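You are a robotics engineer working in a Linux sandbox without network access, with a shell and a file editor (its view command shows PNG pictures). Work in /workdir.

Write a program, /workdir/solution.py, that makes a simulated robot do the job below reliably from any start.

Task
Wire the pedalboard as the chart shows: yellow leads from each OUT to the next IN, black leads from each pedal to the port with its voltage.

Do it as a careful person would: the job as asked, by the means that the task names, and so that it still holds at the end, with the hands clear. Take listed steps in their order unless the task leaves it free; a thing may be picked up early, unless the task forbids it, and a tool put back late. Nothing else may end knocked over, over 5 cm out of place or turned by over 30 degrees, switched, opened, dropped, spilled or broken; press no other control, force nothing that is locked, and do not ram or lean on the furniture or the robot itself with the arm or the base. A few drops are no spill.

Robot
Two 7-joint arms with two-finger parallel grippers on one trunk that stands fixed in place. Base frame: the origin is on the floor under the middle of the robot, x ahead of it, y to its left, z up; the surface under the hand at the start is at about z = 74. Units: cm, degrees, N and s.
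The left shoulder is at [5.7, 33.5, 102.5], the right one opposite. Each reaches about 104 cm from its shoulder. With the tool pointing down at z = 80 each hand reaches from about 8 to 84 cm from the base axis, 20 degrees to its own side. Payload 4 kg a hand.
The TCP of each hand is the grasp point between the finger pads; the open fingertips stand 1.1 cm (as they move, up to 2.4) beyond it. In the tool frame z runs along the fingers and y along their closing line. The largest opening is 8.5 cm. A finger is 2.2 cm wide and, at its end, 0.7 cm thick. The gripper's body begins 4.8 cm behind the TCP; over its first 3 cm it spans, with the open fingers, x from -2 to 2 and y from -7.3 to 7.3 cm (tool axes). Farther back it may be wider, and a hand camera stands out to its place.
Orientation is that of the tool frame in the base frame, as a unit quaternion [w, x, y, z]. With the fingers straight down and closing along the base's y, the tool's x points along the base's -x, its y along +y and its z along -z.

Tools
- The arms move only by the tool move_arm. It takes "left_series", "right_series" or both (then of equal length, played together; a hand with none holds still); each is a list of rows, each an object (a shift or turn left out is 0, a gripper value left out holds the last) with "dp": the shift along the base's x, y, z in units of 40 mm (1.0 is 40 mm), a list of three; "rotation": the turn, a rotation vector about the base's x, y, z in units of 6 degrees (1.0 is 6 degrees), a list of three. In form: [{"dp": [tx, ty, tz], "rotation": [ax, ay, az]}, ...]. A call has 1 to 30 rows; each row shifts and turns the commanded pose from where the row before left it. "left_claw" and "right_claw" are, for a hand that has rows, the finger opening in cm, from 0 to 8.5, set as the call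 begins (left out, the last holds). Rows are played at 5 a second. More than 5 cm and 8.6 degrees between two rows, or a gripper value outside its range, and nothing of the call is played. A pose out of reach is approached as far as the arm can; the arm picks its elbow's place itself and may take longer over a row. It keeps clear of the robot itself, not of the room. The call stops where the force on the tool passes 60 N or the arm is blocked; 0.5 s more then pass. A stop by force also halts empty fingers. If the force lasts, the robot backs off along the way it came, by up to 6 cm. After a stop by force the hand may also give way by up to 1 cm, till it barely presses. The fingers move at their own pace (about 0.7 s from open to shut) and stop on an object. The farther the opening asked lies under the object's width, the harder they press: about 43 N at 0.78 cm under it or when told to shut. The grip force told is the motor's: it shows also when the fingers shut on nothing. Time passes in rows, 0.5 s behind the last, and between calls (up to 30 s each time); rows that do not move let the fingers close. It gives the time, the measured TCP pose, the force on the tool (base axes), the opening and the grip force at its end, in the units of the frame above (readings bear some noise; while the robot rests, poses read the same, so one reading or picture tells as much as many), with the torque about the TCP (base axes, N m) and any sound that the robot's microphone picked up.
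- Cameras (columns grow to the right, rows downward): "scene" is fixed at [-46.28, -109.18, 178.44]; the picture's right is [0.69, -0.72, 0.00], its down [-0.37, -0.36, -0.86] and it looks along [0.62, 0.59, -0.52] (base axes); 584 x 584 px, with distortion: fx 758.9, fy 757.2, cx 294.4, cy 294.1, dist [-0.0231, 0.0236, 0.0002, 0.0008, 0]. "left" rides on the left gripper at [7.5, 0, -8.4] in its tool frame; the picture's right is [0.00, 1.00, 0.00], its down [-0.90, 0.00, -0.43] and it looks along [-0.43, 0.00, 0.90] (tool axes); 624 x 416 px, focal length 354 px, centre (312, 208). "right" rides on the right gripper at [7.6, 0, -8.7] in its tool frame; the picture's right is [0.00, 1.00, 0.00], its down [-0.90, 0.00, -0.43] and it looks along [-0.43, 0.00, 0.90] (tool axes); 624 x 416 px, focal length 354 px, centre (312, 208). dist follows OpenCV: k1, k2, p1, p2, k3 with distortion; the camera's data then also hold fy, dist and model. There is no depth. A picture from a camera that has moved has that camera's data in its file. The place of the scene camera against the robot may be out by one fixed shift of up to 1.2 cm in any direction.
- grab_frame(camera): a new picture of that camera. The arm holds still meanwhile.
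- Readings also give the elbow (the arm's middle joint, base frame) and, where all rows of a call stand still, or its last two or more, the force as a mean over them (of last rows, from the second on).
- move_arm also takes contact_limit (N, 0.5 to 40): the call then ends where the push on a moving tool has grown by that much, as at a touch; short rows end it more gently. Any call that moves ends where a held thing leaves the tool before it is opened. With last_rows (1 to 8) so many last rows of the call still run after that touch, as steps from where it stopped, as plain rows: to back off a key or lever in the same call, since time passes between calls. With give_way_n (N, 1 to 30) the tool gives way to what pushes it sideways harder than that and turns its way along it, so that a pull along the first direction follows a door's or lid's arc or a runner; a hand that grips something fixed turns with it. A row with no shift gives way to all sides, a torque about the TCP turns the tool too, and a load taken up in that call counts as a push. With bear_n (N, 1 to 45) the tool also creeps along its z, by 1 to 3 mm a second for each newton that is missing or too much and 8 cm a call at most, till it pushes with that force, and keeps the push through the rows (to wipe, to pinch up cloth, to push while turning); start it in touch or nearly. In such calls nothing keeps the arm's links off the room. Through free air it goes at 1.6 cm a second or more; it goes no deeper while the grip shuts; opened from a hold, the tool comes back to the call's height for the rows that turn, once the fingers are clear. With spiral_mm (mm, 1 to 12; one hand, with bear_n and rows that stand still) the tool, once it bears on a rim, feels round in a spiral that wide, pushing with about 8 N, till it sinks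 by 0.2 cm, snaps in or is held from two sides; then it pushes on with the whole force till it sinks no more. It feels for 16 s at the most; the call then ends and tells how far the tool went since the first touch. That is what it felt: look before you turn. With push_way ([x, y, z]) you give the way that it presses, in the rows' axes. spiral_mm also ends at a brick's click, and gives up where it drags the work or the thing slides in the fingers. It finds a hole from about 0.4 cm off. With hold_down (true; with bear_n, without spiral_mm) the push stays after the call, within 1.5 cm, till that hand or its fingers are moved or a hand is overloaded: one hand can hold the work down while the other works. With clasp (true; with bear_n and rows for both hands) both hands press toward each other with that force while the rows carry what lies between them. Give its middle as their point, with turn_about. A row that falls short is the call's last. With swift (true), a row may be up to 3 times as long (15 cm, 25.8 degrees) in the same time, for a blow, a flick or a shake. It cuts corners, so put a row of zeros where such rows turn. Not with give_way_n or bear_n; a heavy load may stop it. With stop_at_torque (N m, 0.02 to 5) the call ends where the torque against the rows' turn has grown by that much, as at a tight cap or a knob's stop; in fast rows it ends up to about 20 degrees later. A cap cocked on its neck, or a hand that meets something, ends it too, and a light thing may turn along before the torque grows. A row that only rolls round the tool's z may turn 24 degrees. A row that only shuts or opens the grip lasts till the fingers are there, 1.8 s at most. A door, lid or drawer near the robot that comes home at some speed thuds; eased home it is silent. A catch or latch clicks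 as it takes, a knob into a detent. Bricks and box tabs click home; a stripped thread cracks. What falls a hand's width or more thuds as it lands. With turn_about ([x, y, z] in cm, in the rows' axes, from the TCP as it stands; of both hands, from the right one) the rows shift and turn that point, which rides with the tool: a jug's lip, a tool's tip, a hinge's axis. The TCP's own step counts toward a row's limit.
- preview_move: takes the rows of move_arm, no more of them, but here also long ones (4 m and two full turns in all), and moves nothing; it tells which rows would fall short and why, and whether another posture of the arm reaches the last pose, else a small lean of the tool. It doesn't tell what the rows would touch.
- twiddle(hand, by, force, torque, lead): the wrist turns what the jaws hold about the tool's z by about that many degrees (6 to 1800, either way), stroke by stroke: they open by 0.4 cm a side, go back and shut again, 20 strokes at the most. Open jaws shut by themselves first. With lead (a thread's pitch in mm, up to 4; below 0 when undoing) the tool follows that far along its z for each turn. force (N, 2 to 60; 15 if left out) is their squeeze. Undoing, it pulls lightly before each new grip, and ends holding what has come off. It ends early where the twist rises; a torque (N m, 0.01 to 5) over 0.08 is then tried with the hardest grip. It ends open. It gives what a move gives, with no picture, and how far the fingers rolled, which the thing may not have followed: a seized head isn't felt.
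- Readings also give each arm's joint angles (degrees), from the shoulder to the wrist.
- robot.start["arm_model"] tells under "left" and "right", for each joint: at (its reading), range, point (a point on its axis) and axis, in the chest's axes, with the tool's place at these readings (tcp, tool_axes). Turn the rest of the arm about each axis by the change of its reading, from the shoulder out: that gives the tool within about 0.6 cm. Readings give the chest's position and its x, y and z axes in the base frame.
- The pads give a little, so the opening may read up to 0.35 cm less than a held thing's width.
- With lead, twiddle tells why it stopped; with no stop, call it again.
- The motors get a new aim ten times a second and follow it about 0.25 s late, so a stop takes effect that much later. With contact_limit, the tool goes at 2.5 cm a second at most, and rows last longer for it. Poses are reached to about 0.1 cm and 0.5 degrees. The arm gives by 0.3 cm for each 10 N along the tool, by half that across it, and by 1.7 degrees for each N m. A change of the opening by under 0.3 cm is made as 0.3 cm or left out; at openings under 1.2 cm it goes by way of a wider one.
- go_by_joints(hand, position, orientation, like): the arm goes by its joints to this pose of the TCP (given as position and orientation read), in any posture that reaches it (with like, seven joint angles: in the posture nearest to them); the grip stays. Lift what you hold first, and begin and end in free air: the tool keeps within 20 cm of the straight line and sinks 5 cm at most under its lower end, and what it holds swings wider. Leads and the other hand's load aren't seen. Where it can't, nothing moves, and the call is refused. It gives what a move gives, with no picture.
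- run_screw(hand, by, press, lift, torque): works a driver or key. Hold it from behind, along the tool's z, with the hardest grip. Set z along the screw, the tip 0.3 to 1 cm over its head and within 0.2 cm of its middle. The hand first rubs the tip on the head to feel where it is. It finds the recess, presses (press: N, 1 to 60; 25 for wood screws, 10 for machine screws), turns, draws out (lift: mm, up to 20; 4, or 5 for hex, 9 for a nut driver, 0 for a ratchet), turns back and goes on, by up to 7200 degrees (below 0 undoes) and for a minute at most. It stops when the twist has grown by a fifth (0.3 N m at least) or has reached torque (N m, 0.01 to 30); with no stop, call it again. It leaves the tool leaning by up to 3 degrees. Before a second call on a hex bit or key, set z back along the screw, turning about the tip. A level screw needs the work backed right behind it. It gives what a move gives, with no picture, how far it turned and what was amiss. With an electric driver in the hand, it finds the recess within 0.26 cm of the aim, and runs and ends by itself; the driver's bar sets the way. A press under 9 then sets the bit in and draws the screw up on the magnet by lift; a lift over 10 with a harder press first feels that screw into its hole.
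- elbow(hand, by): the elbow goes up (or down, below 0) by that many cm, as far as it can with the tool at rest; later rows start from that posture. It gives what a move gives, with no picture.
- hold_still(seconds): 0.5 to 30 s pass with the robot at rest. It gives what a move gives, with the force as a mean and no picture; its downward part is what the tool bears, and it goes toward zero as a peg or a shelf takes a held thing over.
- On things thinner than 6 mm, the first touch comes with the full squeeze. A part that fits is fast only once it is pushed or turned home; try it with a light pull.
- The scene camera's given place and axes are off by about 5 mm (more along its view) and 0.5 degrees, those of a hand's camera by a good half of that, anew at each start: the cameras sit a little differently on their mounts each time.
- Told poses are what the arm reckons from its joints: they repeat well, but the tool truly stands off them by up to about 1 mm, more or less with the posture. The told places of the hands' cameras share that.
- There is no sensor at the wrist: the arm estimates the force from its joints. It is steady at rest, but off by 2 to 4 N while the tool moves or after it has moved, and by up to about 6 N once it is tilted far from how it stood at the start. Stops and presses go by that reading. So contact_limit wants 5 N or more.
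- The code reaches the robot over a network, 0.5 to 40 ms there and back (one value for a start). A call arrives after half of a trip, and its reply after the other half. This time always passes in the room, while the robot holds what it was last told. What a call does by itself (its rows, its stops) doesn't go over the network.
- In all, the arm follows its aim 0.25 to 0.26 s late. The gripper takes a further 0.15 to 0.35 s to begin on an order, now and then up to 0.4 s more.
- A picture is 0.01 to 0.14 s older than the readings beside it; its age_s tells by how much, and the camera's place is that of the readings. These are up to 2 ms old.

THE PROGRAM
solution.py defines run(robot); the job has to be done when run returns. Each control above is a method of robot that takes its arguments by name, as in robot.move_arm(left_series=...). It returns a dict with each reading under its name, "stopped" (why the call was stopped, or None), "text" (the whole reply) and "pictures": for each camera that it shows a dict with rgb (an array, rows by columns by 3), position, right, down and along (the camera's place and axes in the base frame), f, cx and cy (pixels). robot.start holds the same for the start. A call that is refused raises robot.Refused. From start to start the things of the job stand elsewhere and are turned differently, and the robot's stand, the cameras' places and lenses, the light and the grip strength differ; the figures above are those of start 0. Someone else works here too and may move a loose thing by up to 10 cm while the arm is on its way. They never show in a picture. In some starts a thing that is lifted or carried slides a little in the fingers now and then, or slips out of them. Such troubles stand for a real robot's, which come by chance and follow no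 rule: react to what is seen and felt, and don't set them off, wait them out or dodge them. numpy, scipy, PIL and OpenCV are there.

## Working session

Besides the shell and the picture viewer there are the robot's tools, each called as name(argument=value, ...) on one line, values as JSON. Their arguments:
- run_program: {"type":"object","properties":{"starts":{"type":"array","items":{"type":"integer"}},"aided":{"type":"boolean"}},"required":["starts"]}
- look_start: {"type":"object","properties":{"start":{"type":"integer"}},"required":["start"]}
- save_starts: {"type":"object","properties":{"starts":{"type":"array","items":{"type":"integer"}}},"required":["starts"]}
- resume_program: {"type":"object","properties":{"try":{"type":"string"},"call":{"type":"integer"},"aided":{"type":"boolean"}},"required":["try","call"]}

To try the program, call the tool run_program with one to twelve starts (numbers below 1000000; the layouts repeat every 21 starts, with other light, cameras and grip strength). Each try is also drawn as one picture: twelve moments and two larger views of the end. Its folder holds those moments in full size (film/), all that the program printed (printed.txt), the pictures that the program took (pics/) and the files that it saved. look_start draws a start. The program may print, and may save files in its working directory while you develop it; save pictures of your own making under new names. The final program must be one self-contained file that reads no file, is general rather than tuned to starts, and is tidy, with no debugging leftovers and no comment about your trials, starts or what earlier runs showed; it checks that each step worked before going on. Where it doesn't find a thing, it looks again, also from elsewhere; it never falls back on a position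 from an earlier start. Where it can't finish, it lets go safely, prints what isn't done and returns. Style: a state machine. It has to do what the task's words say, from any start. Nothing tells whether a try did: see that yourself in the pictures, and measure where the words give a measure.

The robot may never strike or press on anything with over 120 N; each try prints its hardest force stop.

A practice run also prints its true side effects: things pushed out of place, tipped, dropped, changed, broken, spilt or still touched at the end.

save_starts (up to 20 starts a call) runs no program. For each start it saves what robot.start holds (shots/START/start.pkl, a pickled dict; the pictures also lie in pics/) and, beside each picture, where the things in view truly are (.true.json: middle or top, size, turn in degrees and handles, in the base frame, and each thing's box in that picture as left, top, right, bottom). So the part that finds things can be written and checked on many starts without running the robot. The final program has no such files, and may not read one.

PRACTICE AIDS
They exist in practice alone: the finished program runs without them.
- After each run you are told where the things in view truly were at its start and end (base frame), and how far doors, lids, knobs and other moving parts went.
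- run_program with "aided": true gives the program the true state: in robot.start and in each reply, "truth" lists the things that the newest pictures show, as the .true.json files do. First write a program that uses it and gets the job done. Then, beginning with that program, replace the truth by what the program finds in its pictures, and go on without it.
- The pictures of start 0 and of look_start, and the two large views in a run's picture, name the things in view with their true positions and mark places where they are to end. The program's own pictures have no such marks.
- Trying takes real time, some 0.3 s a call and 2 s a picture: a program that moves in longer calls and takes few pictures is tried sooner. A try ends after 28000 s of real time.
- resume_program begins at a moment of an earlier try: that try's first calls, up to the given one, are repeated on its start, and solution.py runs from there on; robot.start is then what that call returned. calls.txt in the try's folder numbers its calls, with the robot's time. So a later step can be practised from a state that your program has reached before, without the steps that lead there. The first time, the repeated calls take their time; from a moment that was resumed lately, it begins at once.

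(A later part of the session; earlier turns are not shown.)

View /workdir/tmp/v1.png

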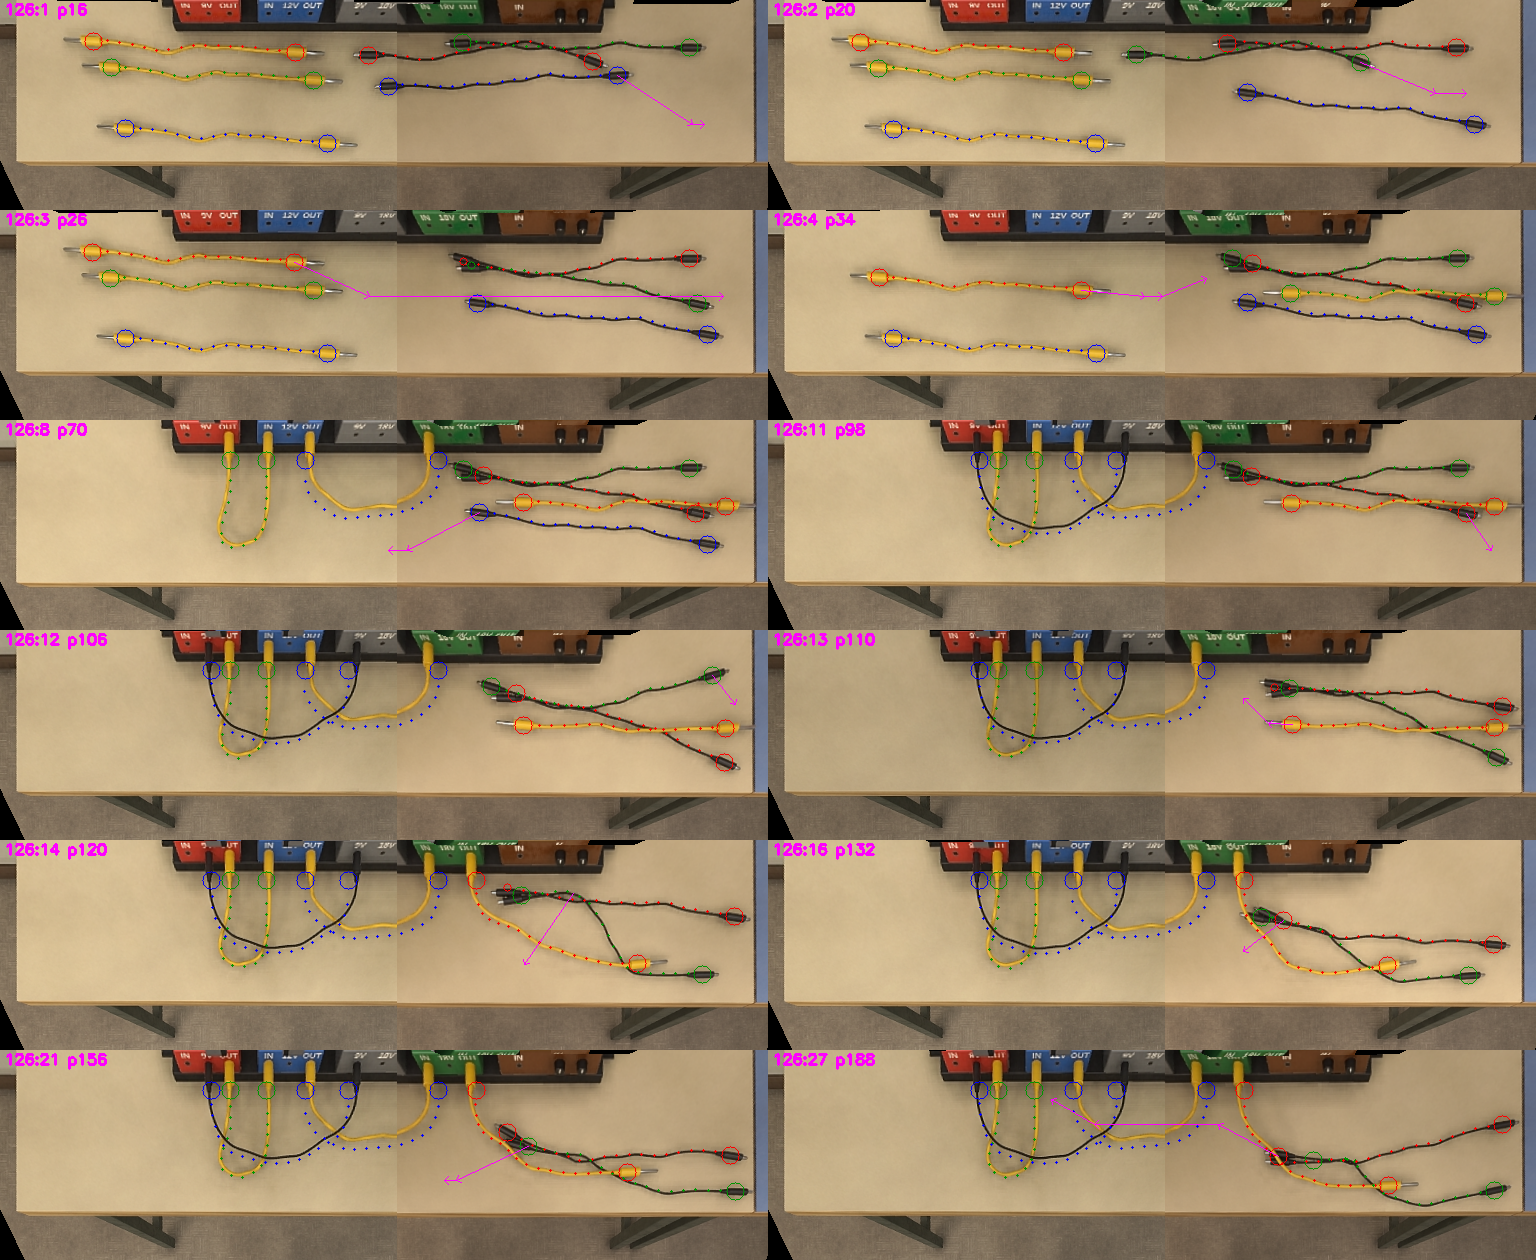

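View /workdir/tmp/v.png

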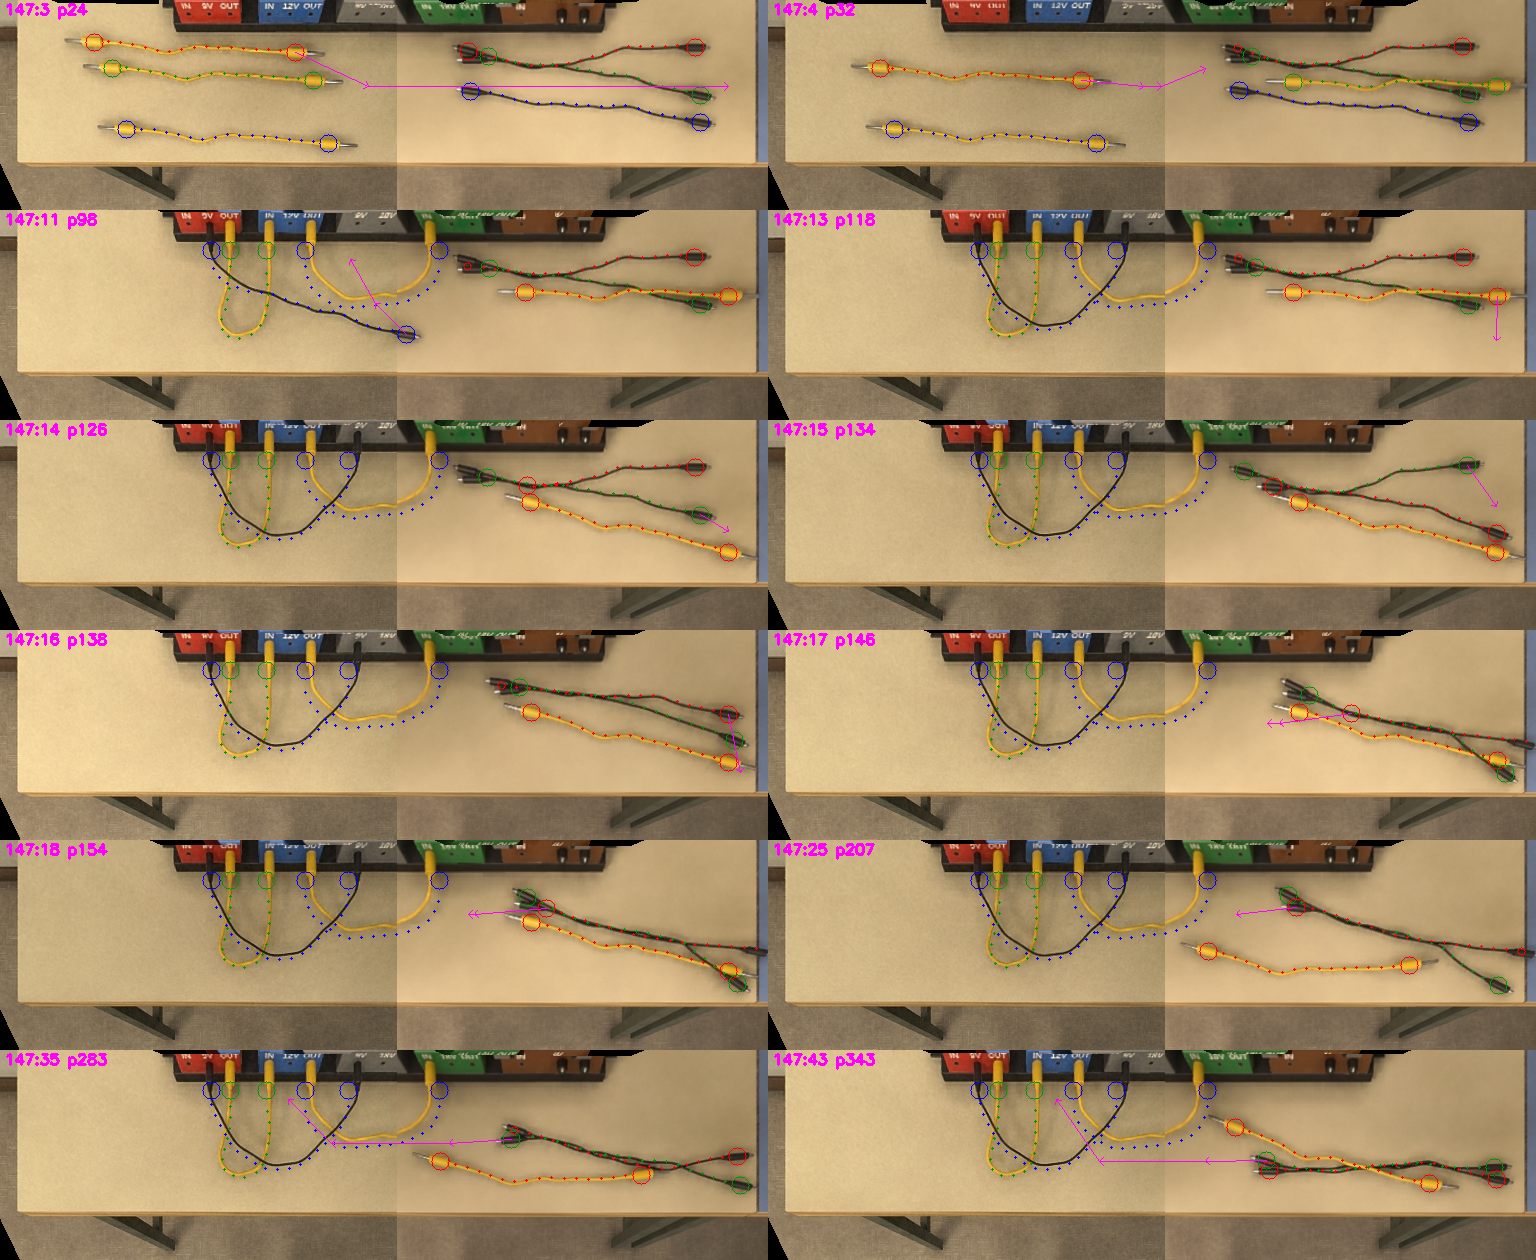

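```bash
cd /workdir && cat src/e_leads.py | sed -n 1,140p; cat tmp/rpark.py; cat tmp/t_look2.py | head -40
```

```text
# ---------------------------------------------------------------- the leads

BODY, RELIEF = 3.1, 1.0             # lengths of a plug's body and of the sleeve behind it


@dataclass(frozen=True)
class Kind:
    """A kind of lead."""
    name: str
    tip: float                      # length of the metal tip
    radius: float
    sleeve_radius: float
    cable_radius: float
    cable_length: float


PATCH = Kind("yellow", 3.0, 0.7, 0.48, 0.27, 28.5)
POWER = Kind("black", 0.9, 0.55, 0.38, 0.175, 32.8)
KINDS = (PATCH, POWER)


@dataclass(frozen=True, eq=False)
class Piece:
    """A short straight piece of a lead's cable; match tells how well it was seen."""
    kind: Kind
    middle: np.ndarray
    yaw: float
    pitch: float = 0.0
    match: float = 1.0
    socket: Socket = None           # the one that it is in

    EXTENT = (-1.6, 1.6)            # how far along it pictures are compared

    @property
    def radius(self):
        return self.kind.cable_radius

    @property
    def cylinders(self):
        """Radius, back and front of each coloured part."""
        return [(self.radius, -9.0, 9.0)]

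    @cached_property
    def axis(self):
        return heading(self.yaw, self.pitch)

    def at(self, ahead):
        return self.middle + np.multiply.outer(ahead, self.axis)

    def surroundings(self, step):
        """Distances along and across it at which pictures are compared."""
        width = self.radius + 0.6
        return [values.ravel() for values in np.meshgrid(np.arange(*self.EXTENT, step),
                                                         np.linspace(-width, width, round(2 * width / step) + 1))]

    def render(self, eye, rays, blur):
        """How much of each ray from an eye it covers."""
        offset, slope = eye - self.middle, rays @ self.axis
        sine = np.sqrt(np.maximum(1 - slope ** 2, 1e-4))
        aside = np.abs(rays @ np.cross(self.axis, offset)) / sine
        along = (offset @ self.axis - (rays @ offset) * slope) / sine ** 2
        depth = -np.inf
        for radius, back, front in self.cylinders:
            bulge = np.sqrt(np.maximum(radius ** 2 - aside ** 2, 1e-4)) * np.abs(slope)
            depth = np.maximum(depth, np.minimum(radius - aside, np.minimum(front - along, along - back) * sine + bulge))
        return 0.5 + 0.5 * np.tanh(depth / blur)


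@dataclass(frozen=True, eq=False)
class Plug(Piece):
    """A plug, by the middle of its body."""

    EXTENT = (-3.3, 2.7)

    @classmethod
    def seated(cls, kind, socket, short=0.0, yaw=0.0):
        """A plug in a socket, so far short of home; one that is barely in droops."""
        pitch = np.interp(short, [1.2, 1.6, 1.9], [0.0, 1.5, 5.0])
        return cls(kind, socket.mouth - (BODY / 2 + short) * heading(yaw, pitch), yaw, pitch, socket=socket)

    @property
    def radius(self):
        return self.kind.radius

    @property
    def cylinders(self):
        return [(self.radius, -BODY / 2, BODY / 2), (self.kind.sleeve_radius - 0.04, -BODY / 2 - RELIEF / 2, 0.0),
                (self.kind.sleeve_radius - 0.11, -BODY / 2 - RELIEF, 0.0), (self.kind.cable_radius, -9.0, 0.0)]

    @property
    def tip(self):
        return self.at(BODY / 2 + self.kind.tip)

    @property
    def rear(self):
        return self.at(-BODY / 2 - RELIEF)


@dataclass(eq=False)
class Lead:
    """A cable's course, in steps of 1 cm from its first plug to its second; an unseen plug has no match."""
    kind: Kind
    plugs: list
    course: np.ndarray

    @property
    def sockets(self):
        return {plug.socket for plug in self.plugs} - {None}

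    @cached_property
    def beads(self):
        """Balls that make up the lead: rows of u, v, h and radius."""
        kind, cable = self.kind, np.vstack([self.course, (self.course[1:] + self.course[:-1]) / 2])
        parts = [(cable, kind.cable_radius)]
        for plug in self.plugs:
            parts += [(plug.at(np.linspace(-1.3, 1.3, 6)), kind.radius), (plug.at(np.array([-2.0])), kind.sleeve_radius),
                      (np.linspace(plug.at(1.8), plug.tip, 5), 0.3)]
        return np.vstack([np.insert(points, 3, radius, axis=1) for points, radius in parts])

    def far_plug(self, plug):
        return self.plugs[plug is self.plugs[0]]

    def outer_plug(self, side):
        """The plug that lies farther left (side above 0) or right."""
        return max(self.plugs, key=lambda plug: side * plug.middle[1])

    def pieces(self, plug):
        """What a hand might take to move a plug: pairs of a piece and how far it is behind that plug."""
        course = self.course if plug is self.plugs[0] else self.course[::-1]
        pieces = [(Piece(self.kind, course[step], bearing(course[step - 1] - course[step + 1])), step + BODY / 2 + RELIEF)
                  for step in range(2, len(course) - 2, 2)]
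        far = self.far_plug(plug)
        return pieces + [(end, gap(end.middle, plug.middle)) for end in (plug, far) if end.match and not end.socket]


# ---------------------------------------------------------------- seeing the leads

BLIND_COST, OVERHANG_COST = 0.8, 0.35       # for a cm of cable that a picture can't show, or that is off the table
"""rpark.py run move: parking options in a real survey"""
import sys; sys.path.insert(0,'/workdir/tmp')
from t_look2 import *
from psim import mv
run=sys.argv[1]
for m in sys.argv[2:]:
    job=jobof(run,survey_before(run,int(m)))
    P=job.planner; links=job.open_links; sh=P.share_out(links); print('move',m)
    for l in links:
        if l in sh and not sh[l].sockets:
            shift,limit=P.way_out(sh[l],links[:links.index(l)])
            if shift:
                o=sorted(P.parkings(sh[l],np.sign(shift),limit),key=lambda x:x[0])
                print(' ',l,[S.np.round(p.middle[:2],1) for p in sh[l].plugs],'%.0f %.0f'%(shift,limit),[('%.1f'%c,mv(m),P.is_clear(m)) for c,m in o[:5]])
"""why LOOK failed: replays the LOOK pictures of each failed LOOK"""
import sys,re,types; sys.path.insert(0,'/workdir/tmp')
from dat import *
from t_look import truth
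from dataclasses import replace
def jobof(run,k):
    D=pickle.load(open(f'/workdir/runs/{run}/s{k:03d}.pkl','rb'))
    st={'arm_model':D['arm_model'],'chest position':D['chest']}
    job=S.Job(types.SimpleNamespace(start=st)); a=job.arms
    a.frames={h:S.Frame(np.array(o),y) for h,(o,y) in D['frames'].items()}; a.mounts=D['mounts']
    job.sockets={k:S.Socket(k[0],l,v) for k,(l,v) in D['sockets'].items()}; B=job.board=S.Board(job.sockets); B.front,B.left,B.right=D['edges']; B.edges_known=True
    job.links=S.list_links(job.sockets,['red','blue','green','brown'])
    so=lambda k:k and next(s for s in job.sockets.values() if (s.box,s.label)==tuple(k))
    job.plugged={so(k):x for k,x in D['plugged'].items()}
    K={k.name:k for k in S.KINDS}
    leads=[S.Lead(K[l['plugs'][0]['kind']],[S.Plug(K[p['kind']],p['middle'],p['yaw'],p['pitch'],p['match'],so(p['socket'])) for p in l['plugs']],l['course']) for l in D['leads']]
    job.tried=[None if i is None else job.links[i] for i in D['tried']]
    job.planner=S.Planner(a,B,leads,job.made,job.setbacks); job.D=D
    return job
def survey_before(run,m):
    L=open(f'/workdir/runs/{run}/log.txt').read().split('\n')
    i=next((i for i,l in enumerate(L) if l.startswith(f'MOVE {m} ')),len(L)-1); j=max(k for k in range(i) if re.match(r'S\d+ ',L[k])); return int(L[j].split()[0][1:])
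if __name__=='__main__':
  for run in sys.argv[1:]:
    T=open(f'runs/{run}/log.txt').read().split('MOVE ')[1:]
    for t in T:
        if 'LOOK -> LET_GO' not in t: continue
        g=re.match(r'(\d+) (\w+) (\w+) (Plug|Piece)\((\S+) (\S+) (\S+) y(\S+) p.*?tilt(\S+) turn(\S+) roll(\S+)',t)
        if not g: continue
        P=[int(x) for x in re.findall(r'pic (\d+)',t[:t.index('LOOK -> LET_GO')])]; job=jobof(run,survey_before(run,int(g[1])))
        kind=S.PATCH if g[3]=='yellow' else S.POWER; piece=getattr(S,g[4])(kind,np.array([float(g[5]),float(g[6]),float(g[7])]),float(g[8])); p0=piece
        views=[];si=[]
        for i in P:
            views.append(S.TopView(pic(raw(run,i)),job.board,piece.middle,(9.,9.),cell=0.06)); piece=views[-1].search(piece,np.arange(-2.4,2.5,.3) if g[4]=='Plug' else [0.0],np.arange(-3,3.1,.2),range(-24,25,8)); si.append(piece)
        s='%s/%s %s %s search %s'%(run[14-5:],g[1],g[4],p0.middle.round(1),[round(float(x.match),2) for x in si])
        if len(P)==2:
            f=S.fit_piece(S.triangulate(views,si),views); s+=' free %s y%.0f p%.0f m%.2f'%(f.middle.round(2),f.yaw,f.pitch,f.match)
            if f.middle[2]<f.radius+0.45 and f.pitch>-8: f=S.fit_piece(f,views[1:],lying=True); s+=' flat m%.2f'%f.match
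            h=S.Hold(g[2],f,float(g[9]),float(g[10]),float(g[11])); s+=' gap %.2f reach %.1f'%(S.hand_gap(h.pose,h.opening,job.board.skin).min(),job.arms.slack(g[2],h.pose.place,h.pose.axes[:,2]))
            tr=truth(views[1].picture,f) if g[4]=='Plug' else None
```

```bash
cd /workdir && sed -n 140,390p src/e_leads.py; python3 tmp/rpark.py 023_start126 1 2 3 | cut -c1-420; python3 tmp/br.py 020_start63
```

```text
BLIND_COST, OVERHANG_COST = 0.8, 0.35       # for a cm of cable that a picture can't show, or that is off the table
KINK_COST = 8.0


def likeness(model, seen, weight, across):
    """How well what is seen (last axis) correlates with a model; something along one flank is partly forgiven."""
    best = 0.0
    for flank, price in ((0.0, 0.0), (1.0, 0.07), (-1.0, 0.07)):
        share = weight * ((across * flank <= 0) | (model > 0.5))
        share = share / (share.sum(-1, keepdims=True) + 1e-6)
        a, b = (values - (share * values).sum(-1, keepdims=True) for values in (model, seen))
        spread = np.sqrt((share * a * a).sum(-1) * ((share * b * b).sum(-1) + 0.002) + 1e-9)
        best = np.maximum(best, (share * a * b).sum(-1) / spread - price)
    return best * ((weight * model).sum(-1) > 0.65 * model.sum())


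class TopView:
    """A picture laid flat on the table, with maps of how much each spot looks like each kind of lead."""
    HEIGHT = 0.4

    def __init__(self, picture, board, middle, half_size, cell=0.1):
        self.picture, self.cell = picture, cell
        self.corner = np.array([middle[0] - half_size[0], middle[1] - half_size[1], self.HEIGHT])
        self.points = grid(self.corner, cell * INWARD, cell * LEFTWARD, *(int(2 * half / cell) for half in half_size))
        rgb = picture.sample(picture.rgb, self.points) + 1.0
        hidden = np.zeros(rgb.shape[:2], np.uint8)
        for low, high in board.boxes:
            corners = self.flatten(np.array(list(itertools.product(*zip(low, high)))))
            cv2.fillConvexPoly(hidden, cv2.convexHull(self.cells(corners).round().astype(np.int32)), 1)
        valid = picture.shows(self.points) & (board.margin(self.points) > 0.3) & (hidden == 0)
        bare = np.where(valid[..., None], rgb, np.median(rgb[valid], axis=0) if valid.any() else 1.0)
        bare = cv2.resize(bare, None, fx=cell / 0.4, fy=cell / 0.4, interpolation=cv2.INTER_AREA)
        bare = cv2.medianBlur(np.clip(bare, 1, 255).astype(np.uint8), 15).astype(np.float32)
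        red, _, blue = np.moveaxis(rgb / cv2.resize(cv2.blur(bare, (5, 5)), rgb.shape[1::-1]), -1, 0)
        self.valid = valid.astype(np.float32)
        self.blind_cost = np.where(board.margin(self.points) > 0.3, BLIND_COST, OVERHANG_COST)
        self.maps = {PATCH: np.clip((red - blue) / np.maximum(red, 0.55) / 0.7, 0, 1) * self.valid,
                     POWER: np.clip((0.9 - np.maximum(red, blue)) / 0.6, 0, 1) * self.valid}

    def flatten(self, points, height=HEIGHT):
        """Where the camera's rays through points reach a height."""
        eye = self.picture.eye
        return eye + (points - eye) * (eye[2] - np.asarray(height))[..., None] / np.maximum(eye[2] - points[..., 2:], 1.0)

    def cells(self, points):
        return ((points[..., :2] - self.corner[:2]) / self.cell)[..., ::-1]

    def read(self, image, points, outside=0.0):
        """A map's values at flat points, given in rows and columns."""
        return cv2.remap(image, self.cells(points).astype(np.float32), None, cv2.INTER_LINEAR,
                         borderMode=cv2.BORDER_CONSTANT, borderValue=outside)

    def search(self, guess, alongs, asides, turns):
        """The best match of a piece among its shifts and turns, taken to lie on the table."""
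        along, across = guess.surroundings(0.2)
        model = replace(guess, middle=np.zeros(3), yaw=0.0, pitch=0.0).render(
            100 * UP, unit(np.stack([along, across, np.full_like(along, -100)], -1)), 0.15)
        ahead, aside, yaws = (values.ravel() for values in np.meshgrid(alongs, asides, guess.yaw + np.asarray(turns)))
        forward, sideways = heading(yaws), heading(yaws + 90.0)
        middles = self.flatten(guess.middle) + ahead[:, None] * forward + aside[:, None] * sideways
        points = middles[:, None] + along[:, None] * forward[:, None] + across[:, None] * sideways[:, None]
        match = likeness(model, self.read(self.maps[guess.kind], points), self.read(self.valid, points), across)
        best = np.argmax(match - 0.01 * (ahead ** 2 + aside ** 2))
        return replace(guess, middle=self.flatten(middles[best], guess.radius), yaw=yaws[best], pitch=0.0, match=match[best])

    def plugs(self, kind):
        """What looks like loose plugs of a kind, best first."""
        thick = cv2.GaussianBlur(self.maps[kind], (0, 0), 0.4 / self.cell)
        peaks = (thick > 0.5) & (thick == cv2.dilate(thick, np.ones((int(1.2 / self.cell) | 1,) * 2, np.uint8)))
        found, kept = [], []
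        for spot in self.points[peaks][np.argsort(-thick[peaks])[:40]]:
            if not any(gap(spot, self.flatten(plug.middle)) < 1.6 and plug.match > 0.92 for plug in found):
                plug = self.search(Plug(kind, spot, 0.0), np.arange(-1.2, 1.3, 0.4), (-0.3, 0.0, 0.3), range(-180, 180, 10))
                if plug.match > 0.6:
                    found.append(fit_piece(plug, [self], lying=True))
        for plug in sorted(found, key=lambda plug: -plug.match):
            if plug.match > 0.7 and not any(overlap(plug, better) for better in kept):
                kept.append(plug)
        return kept

    def trace(self, plug):
        """Smooth ways along the cable from a plug: for each cm the places, bearings, costs and parents, best first."""
        kind = plug.kind
        sight = np.maximum(self.maps[kind] / (0.7 if kind is PATCH else 0.55), 0.6 * self.maps[KINDS[kind is PATCH]])
        miss = np.where(self.valid, 3.0 * (1 - np.minimum(sight, 1)) ** 2, self.blind_cost).astype(np.float32)
        turns, asides = np.arange(-30.0, 31.0, 6.0), np.array([0.0, 0.2, -0.2, 0.4, -0.4, 0.6, -0.6])
        places = self.flatten(plug.rear) + asides[:, None] * heading(plug.yaw + 90.0)
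        steps = [(places, np.full(7, plug.yaw + 180.0), (asides / 0.4) ** 2, None)]
        for _ in range(int(kind.cable_length) + 8):
            places, bearings, costs, _ = steps[-1]
            bearings = bearings[:, None] + turns
            ahead = heading(bearings)
            costs = costs[:, None] + (turns / 22.0) ** 2 + sum(
                self.read(miss, places[:, None] + share * ahead, BLIND_COST) for share in (0.5, 1.0)) / 2
            places, bearings, costs = (places[:, None] + ahead).reshape(-1, 3), bearings.ravel(), costs.ravel()
            order = np.argsort(costs)
            cells = np.floor(np.column_stack([places[order, :2] / 0.25, bearings[order] / 12.0])) @ [1e6, 1e3, 1.0]
            best = order[np.sort(np.unique(cells, return_index=True)[1])[:400]]
            steps.append((places[best], bearings[best], costs[best], best // len(turns)))
        return steps

    def course(self, steps, step, index, plugs):
        """The traced way that ends at a step's state, raised where it runs up to seated plugs."""
        points = []
        for places, _, _, parents in steps[step::-1]:
            points.append(places[index])
            index = index if parents is None else parents[index]
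        flat, radius = np.array(points[::-1]), plugs[0].kind.cable_radius
        rise = np.zeros(step + 1)
        for plug, away in zip(plugs, (np.arange(step + 1.0), np.arange(step, -1.0, -1))):
            rise = np.maximum(rise, bool(plug.socket) * np.cos(np.minimum(away, 16.0) * np.pi / 32) ** 2)
        course = self.flatten(flat, radius + rise * (SOCKET_H - radius))
        if len(plugs) == 2 and all(plug.socket for plug in plugs):      # a loop stands out from its plugs and sags
            for _ in range(3):
                course = self.flatten(flat, np.maximum(SOCKET_H - ((course[:, 0] + BODY + RELIEF) / 7.4) ** 2, radius))
        return course


def overlap(a, b):
    """Whether two plugs are the same thing seen twice."""
    return gap(a.at(np.array([-1.0, 0.0, 1.0]))[:, None], b.at(np.array([-1.0, 0.0, 1.0]))).min() < 0.8


def fit_piece(guess, views, lying=False):
    """The piece's pose that best explains the views; a lying piece is taken to be flat on the table."""
    if lying:
        guess = replace(guess, middle=views[0].flatten(guess.middle, guess.radius), pitch=0.0)
    along, across = guess.surroundings(1.2 * views[0].cell)
    around = guess.at(along) + across[:, None] * heading(guess.yaw + 90.0)
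    patches = [(view, unit(around - view.picture.eye), view.read(view.maps[guess.kind], view.flatten(around)[None])[0],
                view.read(view.valid, view.flatten(around)[None])[0]) for view in views]

    def pose(values):
        rise, pitch = (0.0, 0.0) if lying else values[4:]
        return replace(guess, middle=guess.middle + [values[1], values[2], rise], yaw=guess.yaw + 10 * values[3],
                       pitch=guess.pitch + 10 * pitch)

    def misfit(values):
        piece = pose(values)
        return np.concatenate([*(((1 + values[0]) * piece.render(view.picture.eye, rays, 1.4 * view.cell) - seen) * weight
                                 for view, rays, seen, weight in patches), 0.1 * values])

    fitted = pose(least_squares(misfit, np.zeros(4 if lying else 6), loss="cauchy", f_scale=0.3, max_nfev=12).x)
    return replace(fitted, match=min(likeness(fitted.render(view.picture.eye, rays, 1.4 * view.cell), seen, weight, across)
                                     for view, rays, seen, weight in patches))


def plug_in(view, kind, socket):
    """How well a view shows a plug's rear end before a socket, and how far short of home that plug is."""
    points = grid(socket.mouth + 1.3 * LEFTWARD, -0.1 * INWARD, -0.1 * LEFTWARD, 80, 27)
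    seen, shown = (view.read(image, view.flatten(points)) for image in (view.maps[kind], view.valid))
    points, seen = points[shown > 0.99], seen[shown > 0.99]
    rays, fits = unit(points - view.picture.eye), [(0.0, 0.0)]
    for short, yaw in itertools.product(np.arange(-0.3, kind.tip, 0.1), np.arange(-6.0, 6.1, 1.5)):
        plug = Plug.seated(kind, socket, short, yaw)
        near = np.abs(points[:, 0] - plug.at(-BODY / 2)[0]) < 1.5
        if near.sum() > 400:
            fits.append((likeness(plug.render(view.picture.eye, rays[near], 0.08), seen[near], np.ones(near.sum()),
                                  points[near, 1] - socket.v), short))
    return max(fits)


def slide_of(plug, picture):
    """How far ahead of its expected place a held plug is, by the front rim of its body; 0 if that doesn't show."""
    ahead, around = np.arange(-1.4, 1.41, 0.04), np.linspace(-0.8, 0.8, 15)
    back = np.outer(np.cos(around), heading(plug.yaw, plug.pitch + 90.0)) + np.outer(np.sin(around), heading(plug.yaw + 90.0))
    colours = picture.sample(picture.rgb, plug.at(BODY / 2 - 0.1 + ahead)[:, None] + plug.radius * back).mean(1) + 8.0
    strength = colours[:, :2].min(1) / colours[:, 2] if plug.kind is PATCH else 1.0 / colours.max(1)
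    fall = np.convolve(np.log(strength), [-1, -1, -1, 0, 1, 1, 1], "valid") / 3
    rim = np.argmax(fall * np.exp(-ahead[3:-3] ** 2 / 2))
    return ahead[3 + rim] if fall[rim] > 0.25 else 0.0


def triangulate(views, pieces):
    """A piece that was found flat in each of two views, at the height where both agree."""
    heights = np.arange(pieces[0].radius, 7.0, 0.1)
    first, second = (view.flatten(piece.middle, heights) for view, piece in zip(views, pieces))
    best = np.abs((first - second) @ heading(pieces[1].yaw + 90.0)).argmin()
    return replace(pieces[1], middle=second[best])


def join(view, steps, start, end):
    """The cheapest traced way from one plug to another: its cost, and the lead."""
    seated = bool(start.socket) + bool(end.socket)
    length, spread = start.kind.cable_length + 1.5 * seated, 1.2 + seated
    goal, best = view.flatten(end.rear), (np.inf, 0, 0)
    for step in range(int(length - 3 * spread), len(steps)):
        places, bearings, costs, _ = steps[step]
        offset = goal - places
        ahead = np.clip(offset @ end.axis, -0.5, 0.5)
        total = (costs + (gap(offset, ahead[:, None] * end.axis) / (0.5 if end.socket else 0.35)) ** 2
                 + (wrap(bearings - end.yaw) / 25.0) ** 2 + ((step + ahead - length) / spread) ** 2)
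        best = min(best, (total.min(), step, total.argmin()))
    return best[0], Lead(start.kind, [start, end], view.course(steps, *best[1:], [start, end]))


def bridge(plugs, views, traces):
    """The cheapest way to join two plugs' traces across a kink that neither can follow: its cost, and the lead."""
    (first, first_way, first_cost), (second, second_way, second_cost) = (
        [np.array([step[part][0] for step in steps]) for part in range(3)] for steps in traces)
    missing = plugs[0].kind.cable_length - np.add.outer(np.arange(len(first)), np.arange(len(second)))
    leap, bend = gap(first[:, None], second), wrap(first_way[:, None] - second_way - 180.0)
    total = np.where((missing > leap - 1.0) & (leap < 6.0),
                     first_cost[:, None] + second_cost + KINK_COST + np.abs(missing) + (bend / 35.0) ** 2, np.inf)
    a, b = (view.course(steps, step, 0, [plug])
            for plug, view, steps, step in zip(plugs, views, traces, np.unravel_index(total.argmin(), total.shape)))
    between = np.linspace(a[-1], b[-1], int(gap(a[-1], b[-1])) + 2)[1:-1]
    return total.min(), Lead(plugs[0].kind, list(plugs), np.vstack([a, between, b[::-1]]))


def find_leads(views, kind, seated, partners):
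    """The leads of a kind; seated lists its plugs that are in sockets, partners the sockets meant to share a lead."""
    sightings = [(plug.match - 0.004 * gap(plug.middle, view.picture.eye), plug)
                 for view in views for plug in view.plugs(kind)]
    plugs = list(seated)
    for _, plug in sorted(sightings, key=lambda sighting: -sighting[0]):
        if len(plugs) < 9 and not any(overlap(plug, known) for known in plugs):
            plugs.append(plug)
    traces = {(plug, view): view.trace(plug) for plug in plugs for view in views if view.picture.shows(plug.rear)}

    def worth(plug):
        return 100.0 if plug.socket else 20.0 + 80.0 * (plug.match - 0.9)

    options = []
    for a, b in itertools.combinations(plugs, 2):
        ways = [join(view, traces[start, view], start, end)
                for view in views for start, end in ((a, b), (b, a)) if (start, view) in traces]
        nearest = [min((view for view in views if (plug, view) in traces), default=None,
                       key=lambda view: gap(view.picture.eye, plug.middle)) for plug in (a, b)]
        if None not in nearest:
            ways.append(bridge((a, b), nearest, [traces[pair] for pair in zip((a, b), nearest)]))
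        if ways:
            cost, lead = min(ways, key=lambda way: way[0])
            options.append((cost - worth(a) - worth(b) - 12.0 * ({a.socket, b.socket} in partners), lead))
    for (plug, view), steps in traces.items():
        step = int(kind.cable_length)
        course = view.course(steps, step, 0, [plug])
        yaw = bearing(course[-1] - course[-3])
        unseen = Plug(kind, course[-1] + (RELIEF + BODY / 2) * heading(yaw), yaw, match=0.0)
        options.append((steps[step][2][0] + 6.0 - worth(plug), Lead(kind, [plug, unseen], course)))
    options = [option for option in options if option[0] < 0]
    best_cost, best = 0.0, []
    for chosen in itertools.chain.from_iterable(itertools.combinations(options, count) for count in (1, 2, 3)):
        used = [plug for _, lead in chosen for plug in lead.plugs]
        cost = sum(cost for cost, _ in chosen)
        if cost < best_cost and len(set(used)) == len(used):
            best_cost, best = cost, [lead for _, lead in chosen]
    return best
move 1
  black lead between red 9V and grey 9V [array([-9. , -2.9]), array([ -7.2, -40. ])] -12 -13 [('13.8', 'r B(-7,-40)t-34>(-15,-54)', True), ('14.4', 'r B(-7,-40)t-44>(-15,-54)', True), ('16.6', 'r B(-7,-40)t-24>(-15,-54)', True), ('17.6', 'r B(-7,-40)t24T>(-15,-54)', True), ('21.1', 'r B(-7,-40)t-12>(-15,-54)', True)]
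  black lead between blue 12V and grey 12V [array([ -2.7, -51.5]), array([ -1.8, -14.9])] -0 -13 [('27.2', 'r B(-3,-52)>(-16,-57)', True), ('27.9', 'r B(-3,-52)t12>(-16,-57)', True), ('27.9', 'r B(-3,-52)t-12>(-16,-57)', True), ('28.2', 'r B(-3,-52)T>(-16,-57)', True), ('28.6', 'r B(-3,-52)t24>(-16,-57)', False)]
  black lead between grey 18V and green 18V [array([-3.9,  0.2]), array([ -5., -36.])] -15 -13 [('27.4', 'r B(-5,-36)t-24>(-7,-54)', True), ('27.4', 'r B(-5,-36)t-34>(-7,-53)', True), ('27.4', 'r B(-5,-36)t24T>(-7,-54)', True), ('28.2', 'r B(-5,-36)t-44>(-12,-53)', True)]
  yellow lead between green OUT and brown IN [array([-3.5, 12. ]), array([-1.8, 44.6])] -65 -16 [('24.3', 'r Y(-4,12)R>(-12,-57)', True), ('25.3', 'r Y(-4,12)TR>(-12,-57)', True), ('147.6', 'l Y(-4,12)R>(-18,-14)', True), ('148.6', 'l Y(-4,12)TR>(-18,-14)', True), ('211.7', 'l Yc(-3,32)>(-10,28)', True)]
move 2
  black lead between red 9V and grey 9V [array([ -2.7, -51.4]), array([ -2. , -14.5])] -0 -13 [('25.8', 'r B(-3,-51)>(-13,-57)', True), ('26.5', 'r B(-3,-51)t12>(-13,-57)', True), ('26.5', 'r B(-3,-51)t-12>(-13,-57)', True), ('26.8', 'r B(-3,-51)T>(-13,-57)', True), ('27.3', 'r B(-3,-51)t24>(-13,-57)', False)]
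  black lead between grey 18V and green 18V [array([-3.8,  0.3]), array([ -5. , -35.9])] -15 -13 [('16.4', 'r B(-5,-36)t-24>(-10,-53)', True), ('16.5', 'r B(-5,-36)t24T>(-10,-53)', True), ('17.0', 'r B(-5,-36)t-34>(-10,-53)', True), ('17.6', 'r B(-5,-36)t-44>(-10,-53)', True)]
  yellow lead between green OUT and brown IN [array([-1.9, 44.7]), array([-3.5, 12. ])] -65 -16 [('21.5', 'r Y(-3,12)R>(-9,-57)', True), ('22.5', 'r Y(-3,12)TR>(-9,-57)', True), ('147.7', 'l Y(-3,12)R>(-18,-14)', True), ('148.7', 'l Y(-3,12)TR>(-18,-14)', True), ('213.4', 'l Yc(-3,30)t24>(-10,25)', True)]
move 3
  yellow lead between green OUT and brown IN [array([-1.8, 44.7]), array([-3.5, 12.1])] -65 -16 [('25.4', 'r Y(-3,12)R>(-9,-57)', True), ('26.4', 'r Y(-3,12)TR>(-9,-57)', True), ('147.7', 'l Y(-3,12)R>(-18,-14)', True), ('148.7', 'l Y(-3,12)TR>(-18,-14)', True), ('211.3', 'l Yc(-3,32)>(-10,27)', True)]
== 020_start63
1 rB(-7,-41,y-87)t-34>(-15,-54,y-98) | 2 rB(-5,-37,y-110)t-24>(-10,-54,y-97) | 3 rY(-4,11,y-93)R>(-9,-59,y-92) ? | 4 lY(-8,8,y-93)t28>greenIN rock | 5 lY(-14,12,y81)t12>blueOUT ? | 6 lY(-18,6,y-94)t12>blueIN rock rock rock !SEAT | 7 lY@(-3,16,y0)t12>blueIN ? | 8 lY(-16,40,y89)t12>redOUT ? | 9 rB(-10,-18,y82)>(-16,-5,y93) ? | 10 lB(-16,-5,y91)t12>red9V ? | 11 lB(-15,-4,y-87)t12>grey9V ? | 12 rB(-3,-53,y-89)>(-7,-60,y-97) | 13 rB(-4,-18,y101)R>(-16,3,y97) | 14 lB(-17,3,y90)t12>blue12V ? | 15 rY(-13,-36,y-89)t-44>(-13,-56,y-89) | 16 rY(-14,-56,y-92)>(-9,-59,y-81) | 17 rB(-12,-19,y-97)R>(-16,-17,y-103) | 18 rB(-12,-31,y-68)R>(-16,-51,y-110) | 19 rB(-11,-19,y-91)R>(-7,-18,y-84) | 20 rBc(-9,-23,y66)>(-13,-22,y83) | 21 rB(-8,-18,y-67)t12>grey12V | 22 rB(-11,-13,y79)t12>grey18V | 23 rYc(-13,-33,y107)>(-10,-31,y92) | 24 rB(-16,-30,y-91)t12>green18V | 25 rY(-12,-24,y97)t20>greenOUT rock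 | 26 rY(-17,-42,y-92)t20>brownIN rock
```

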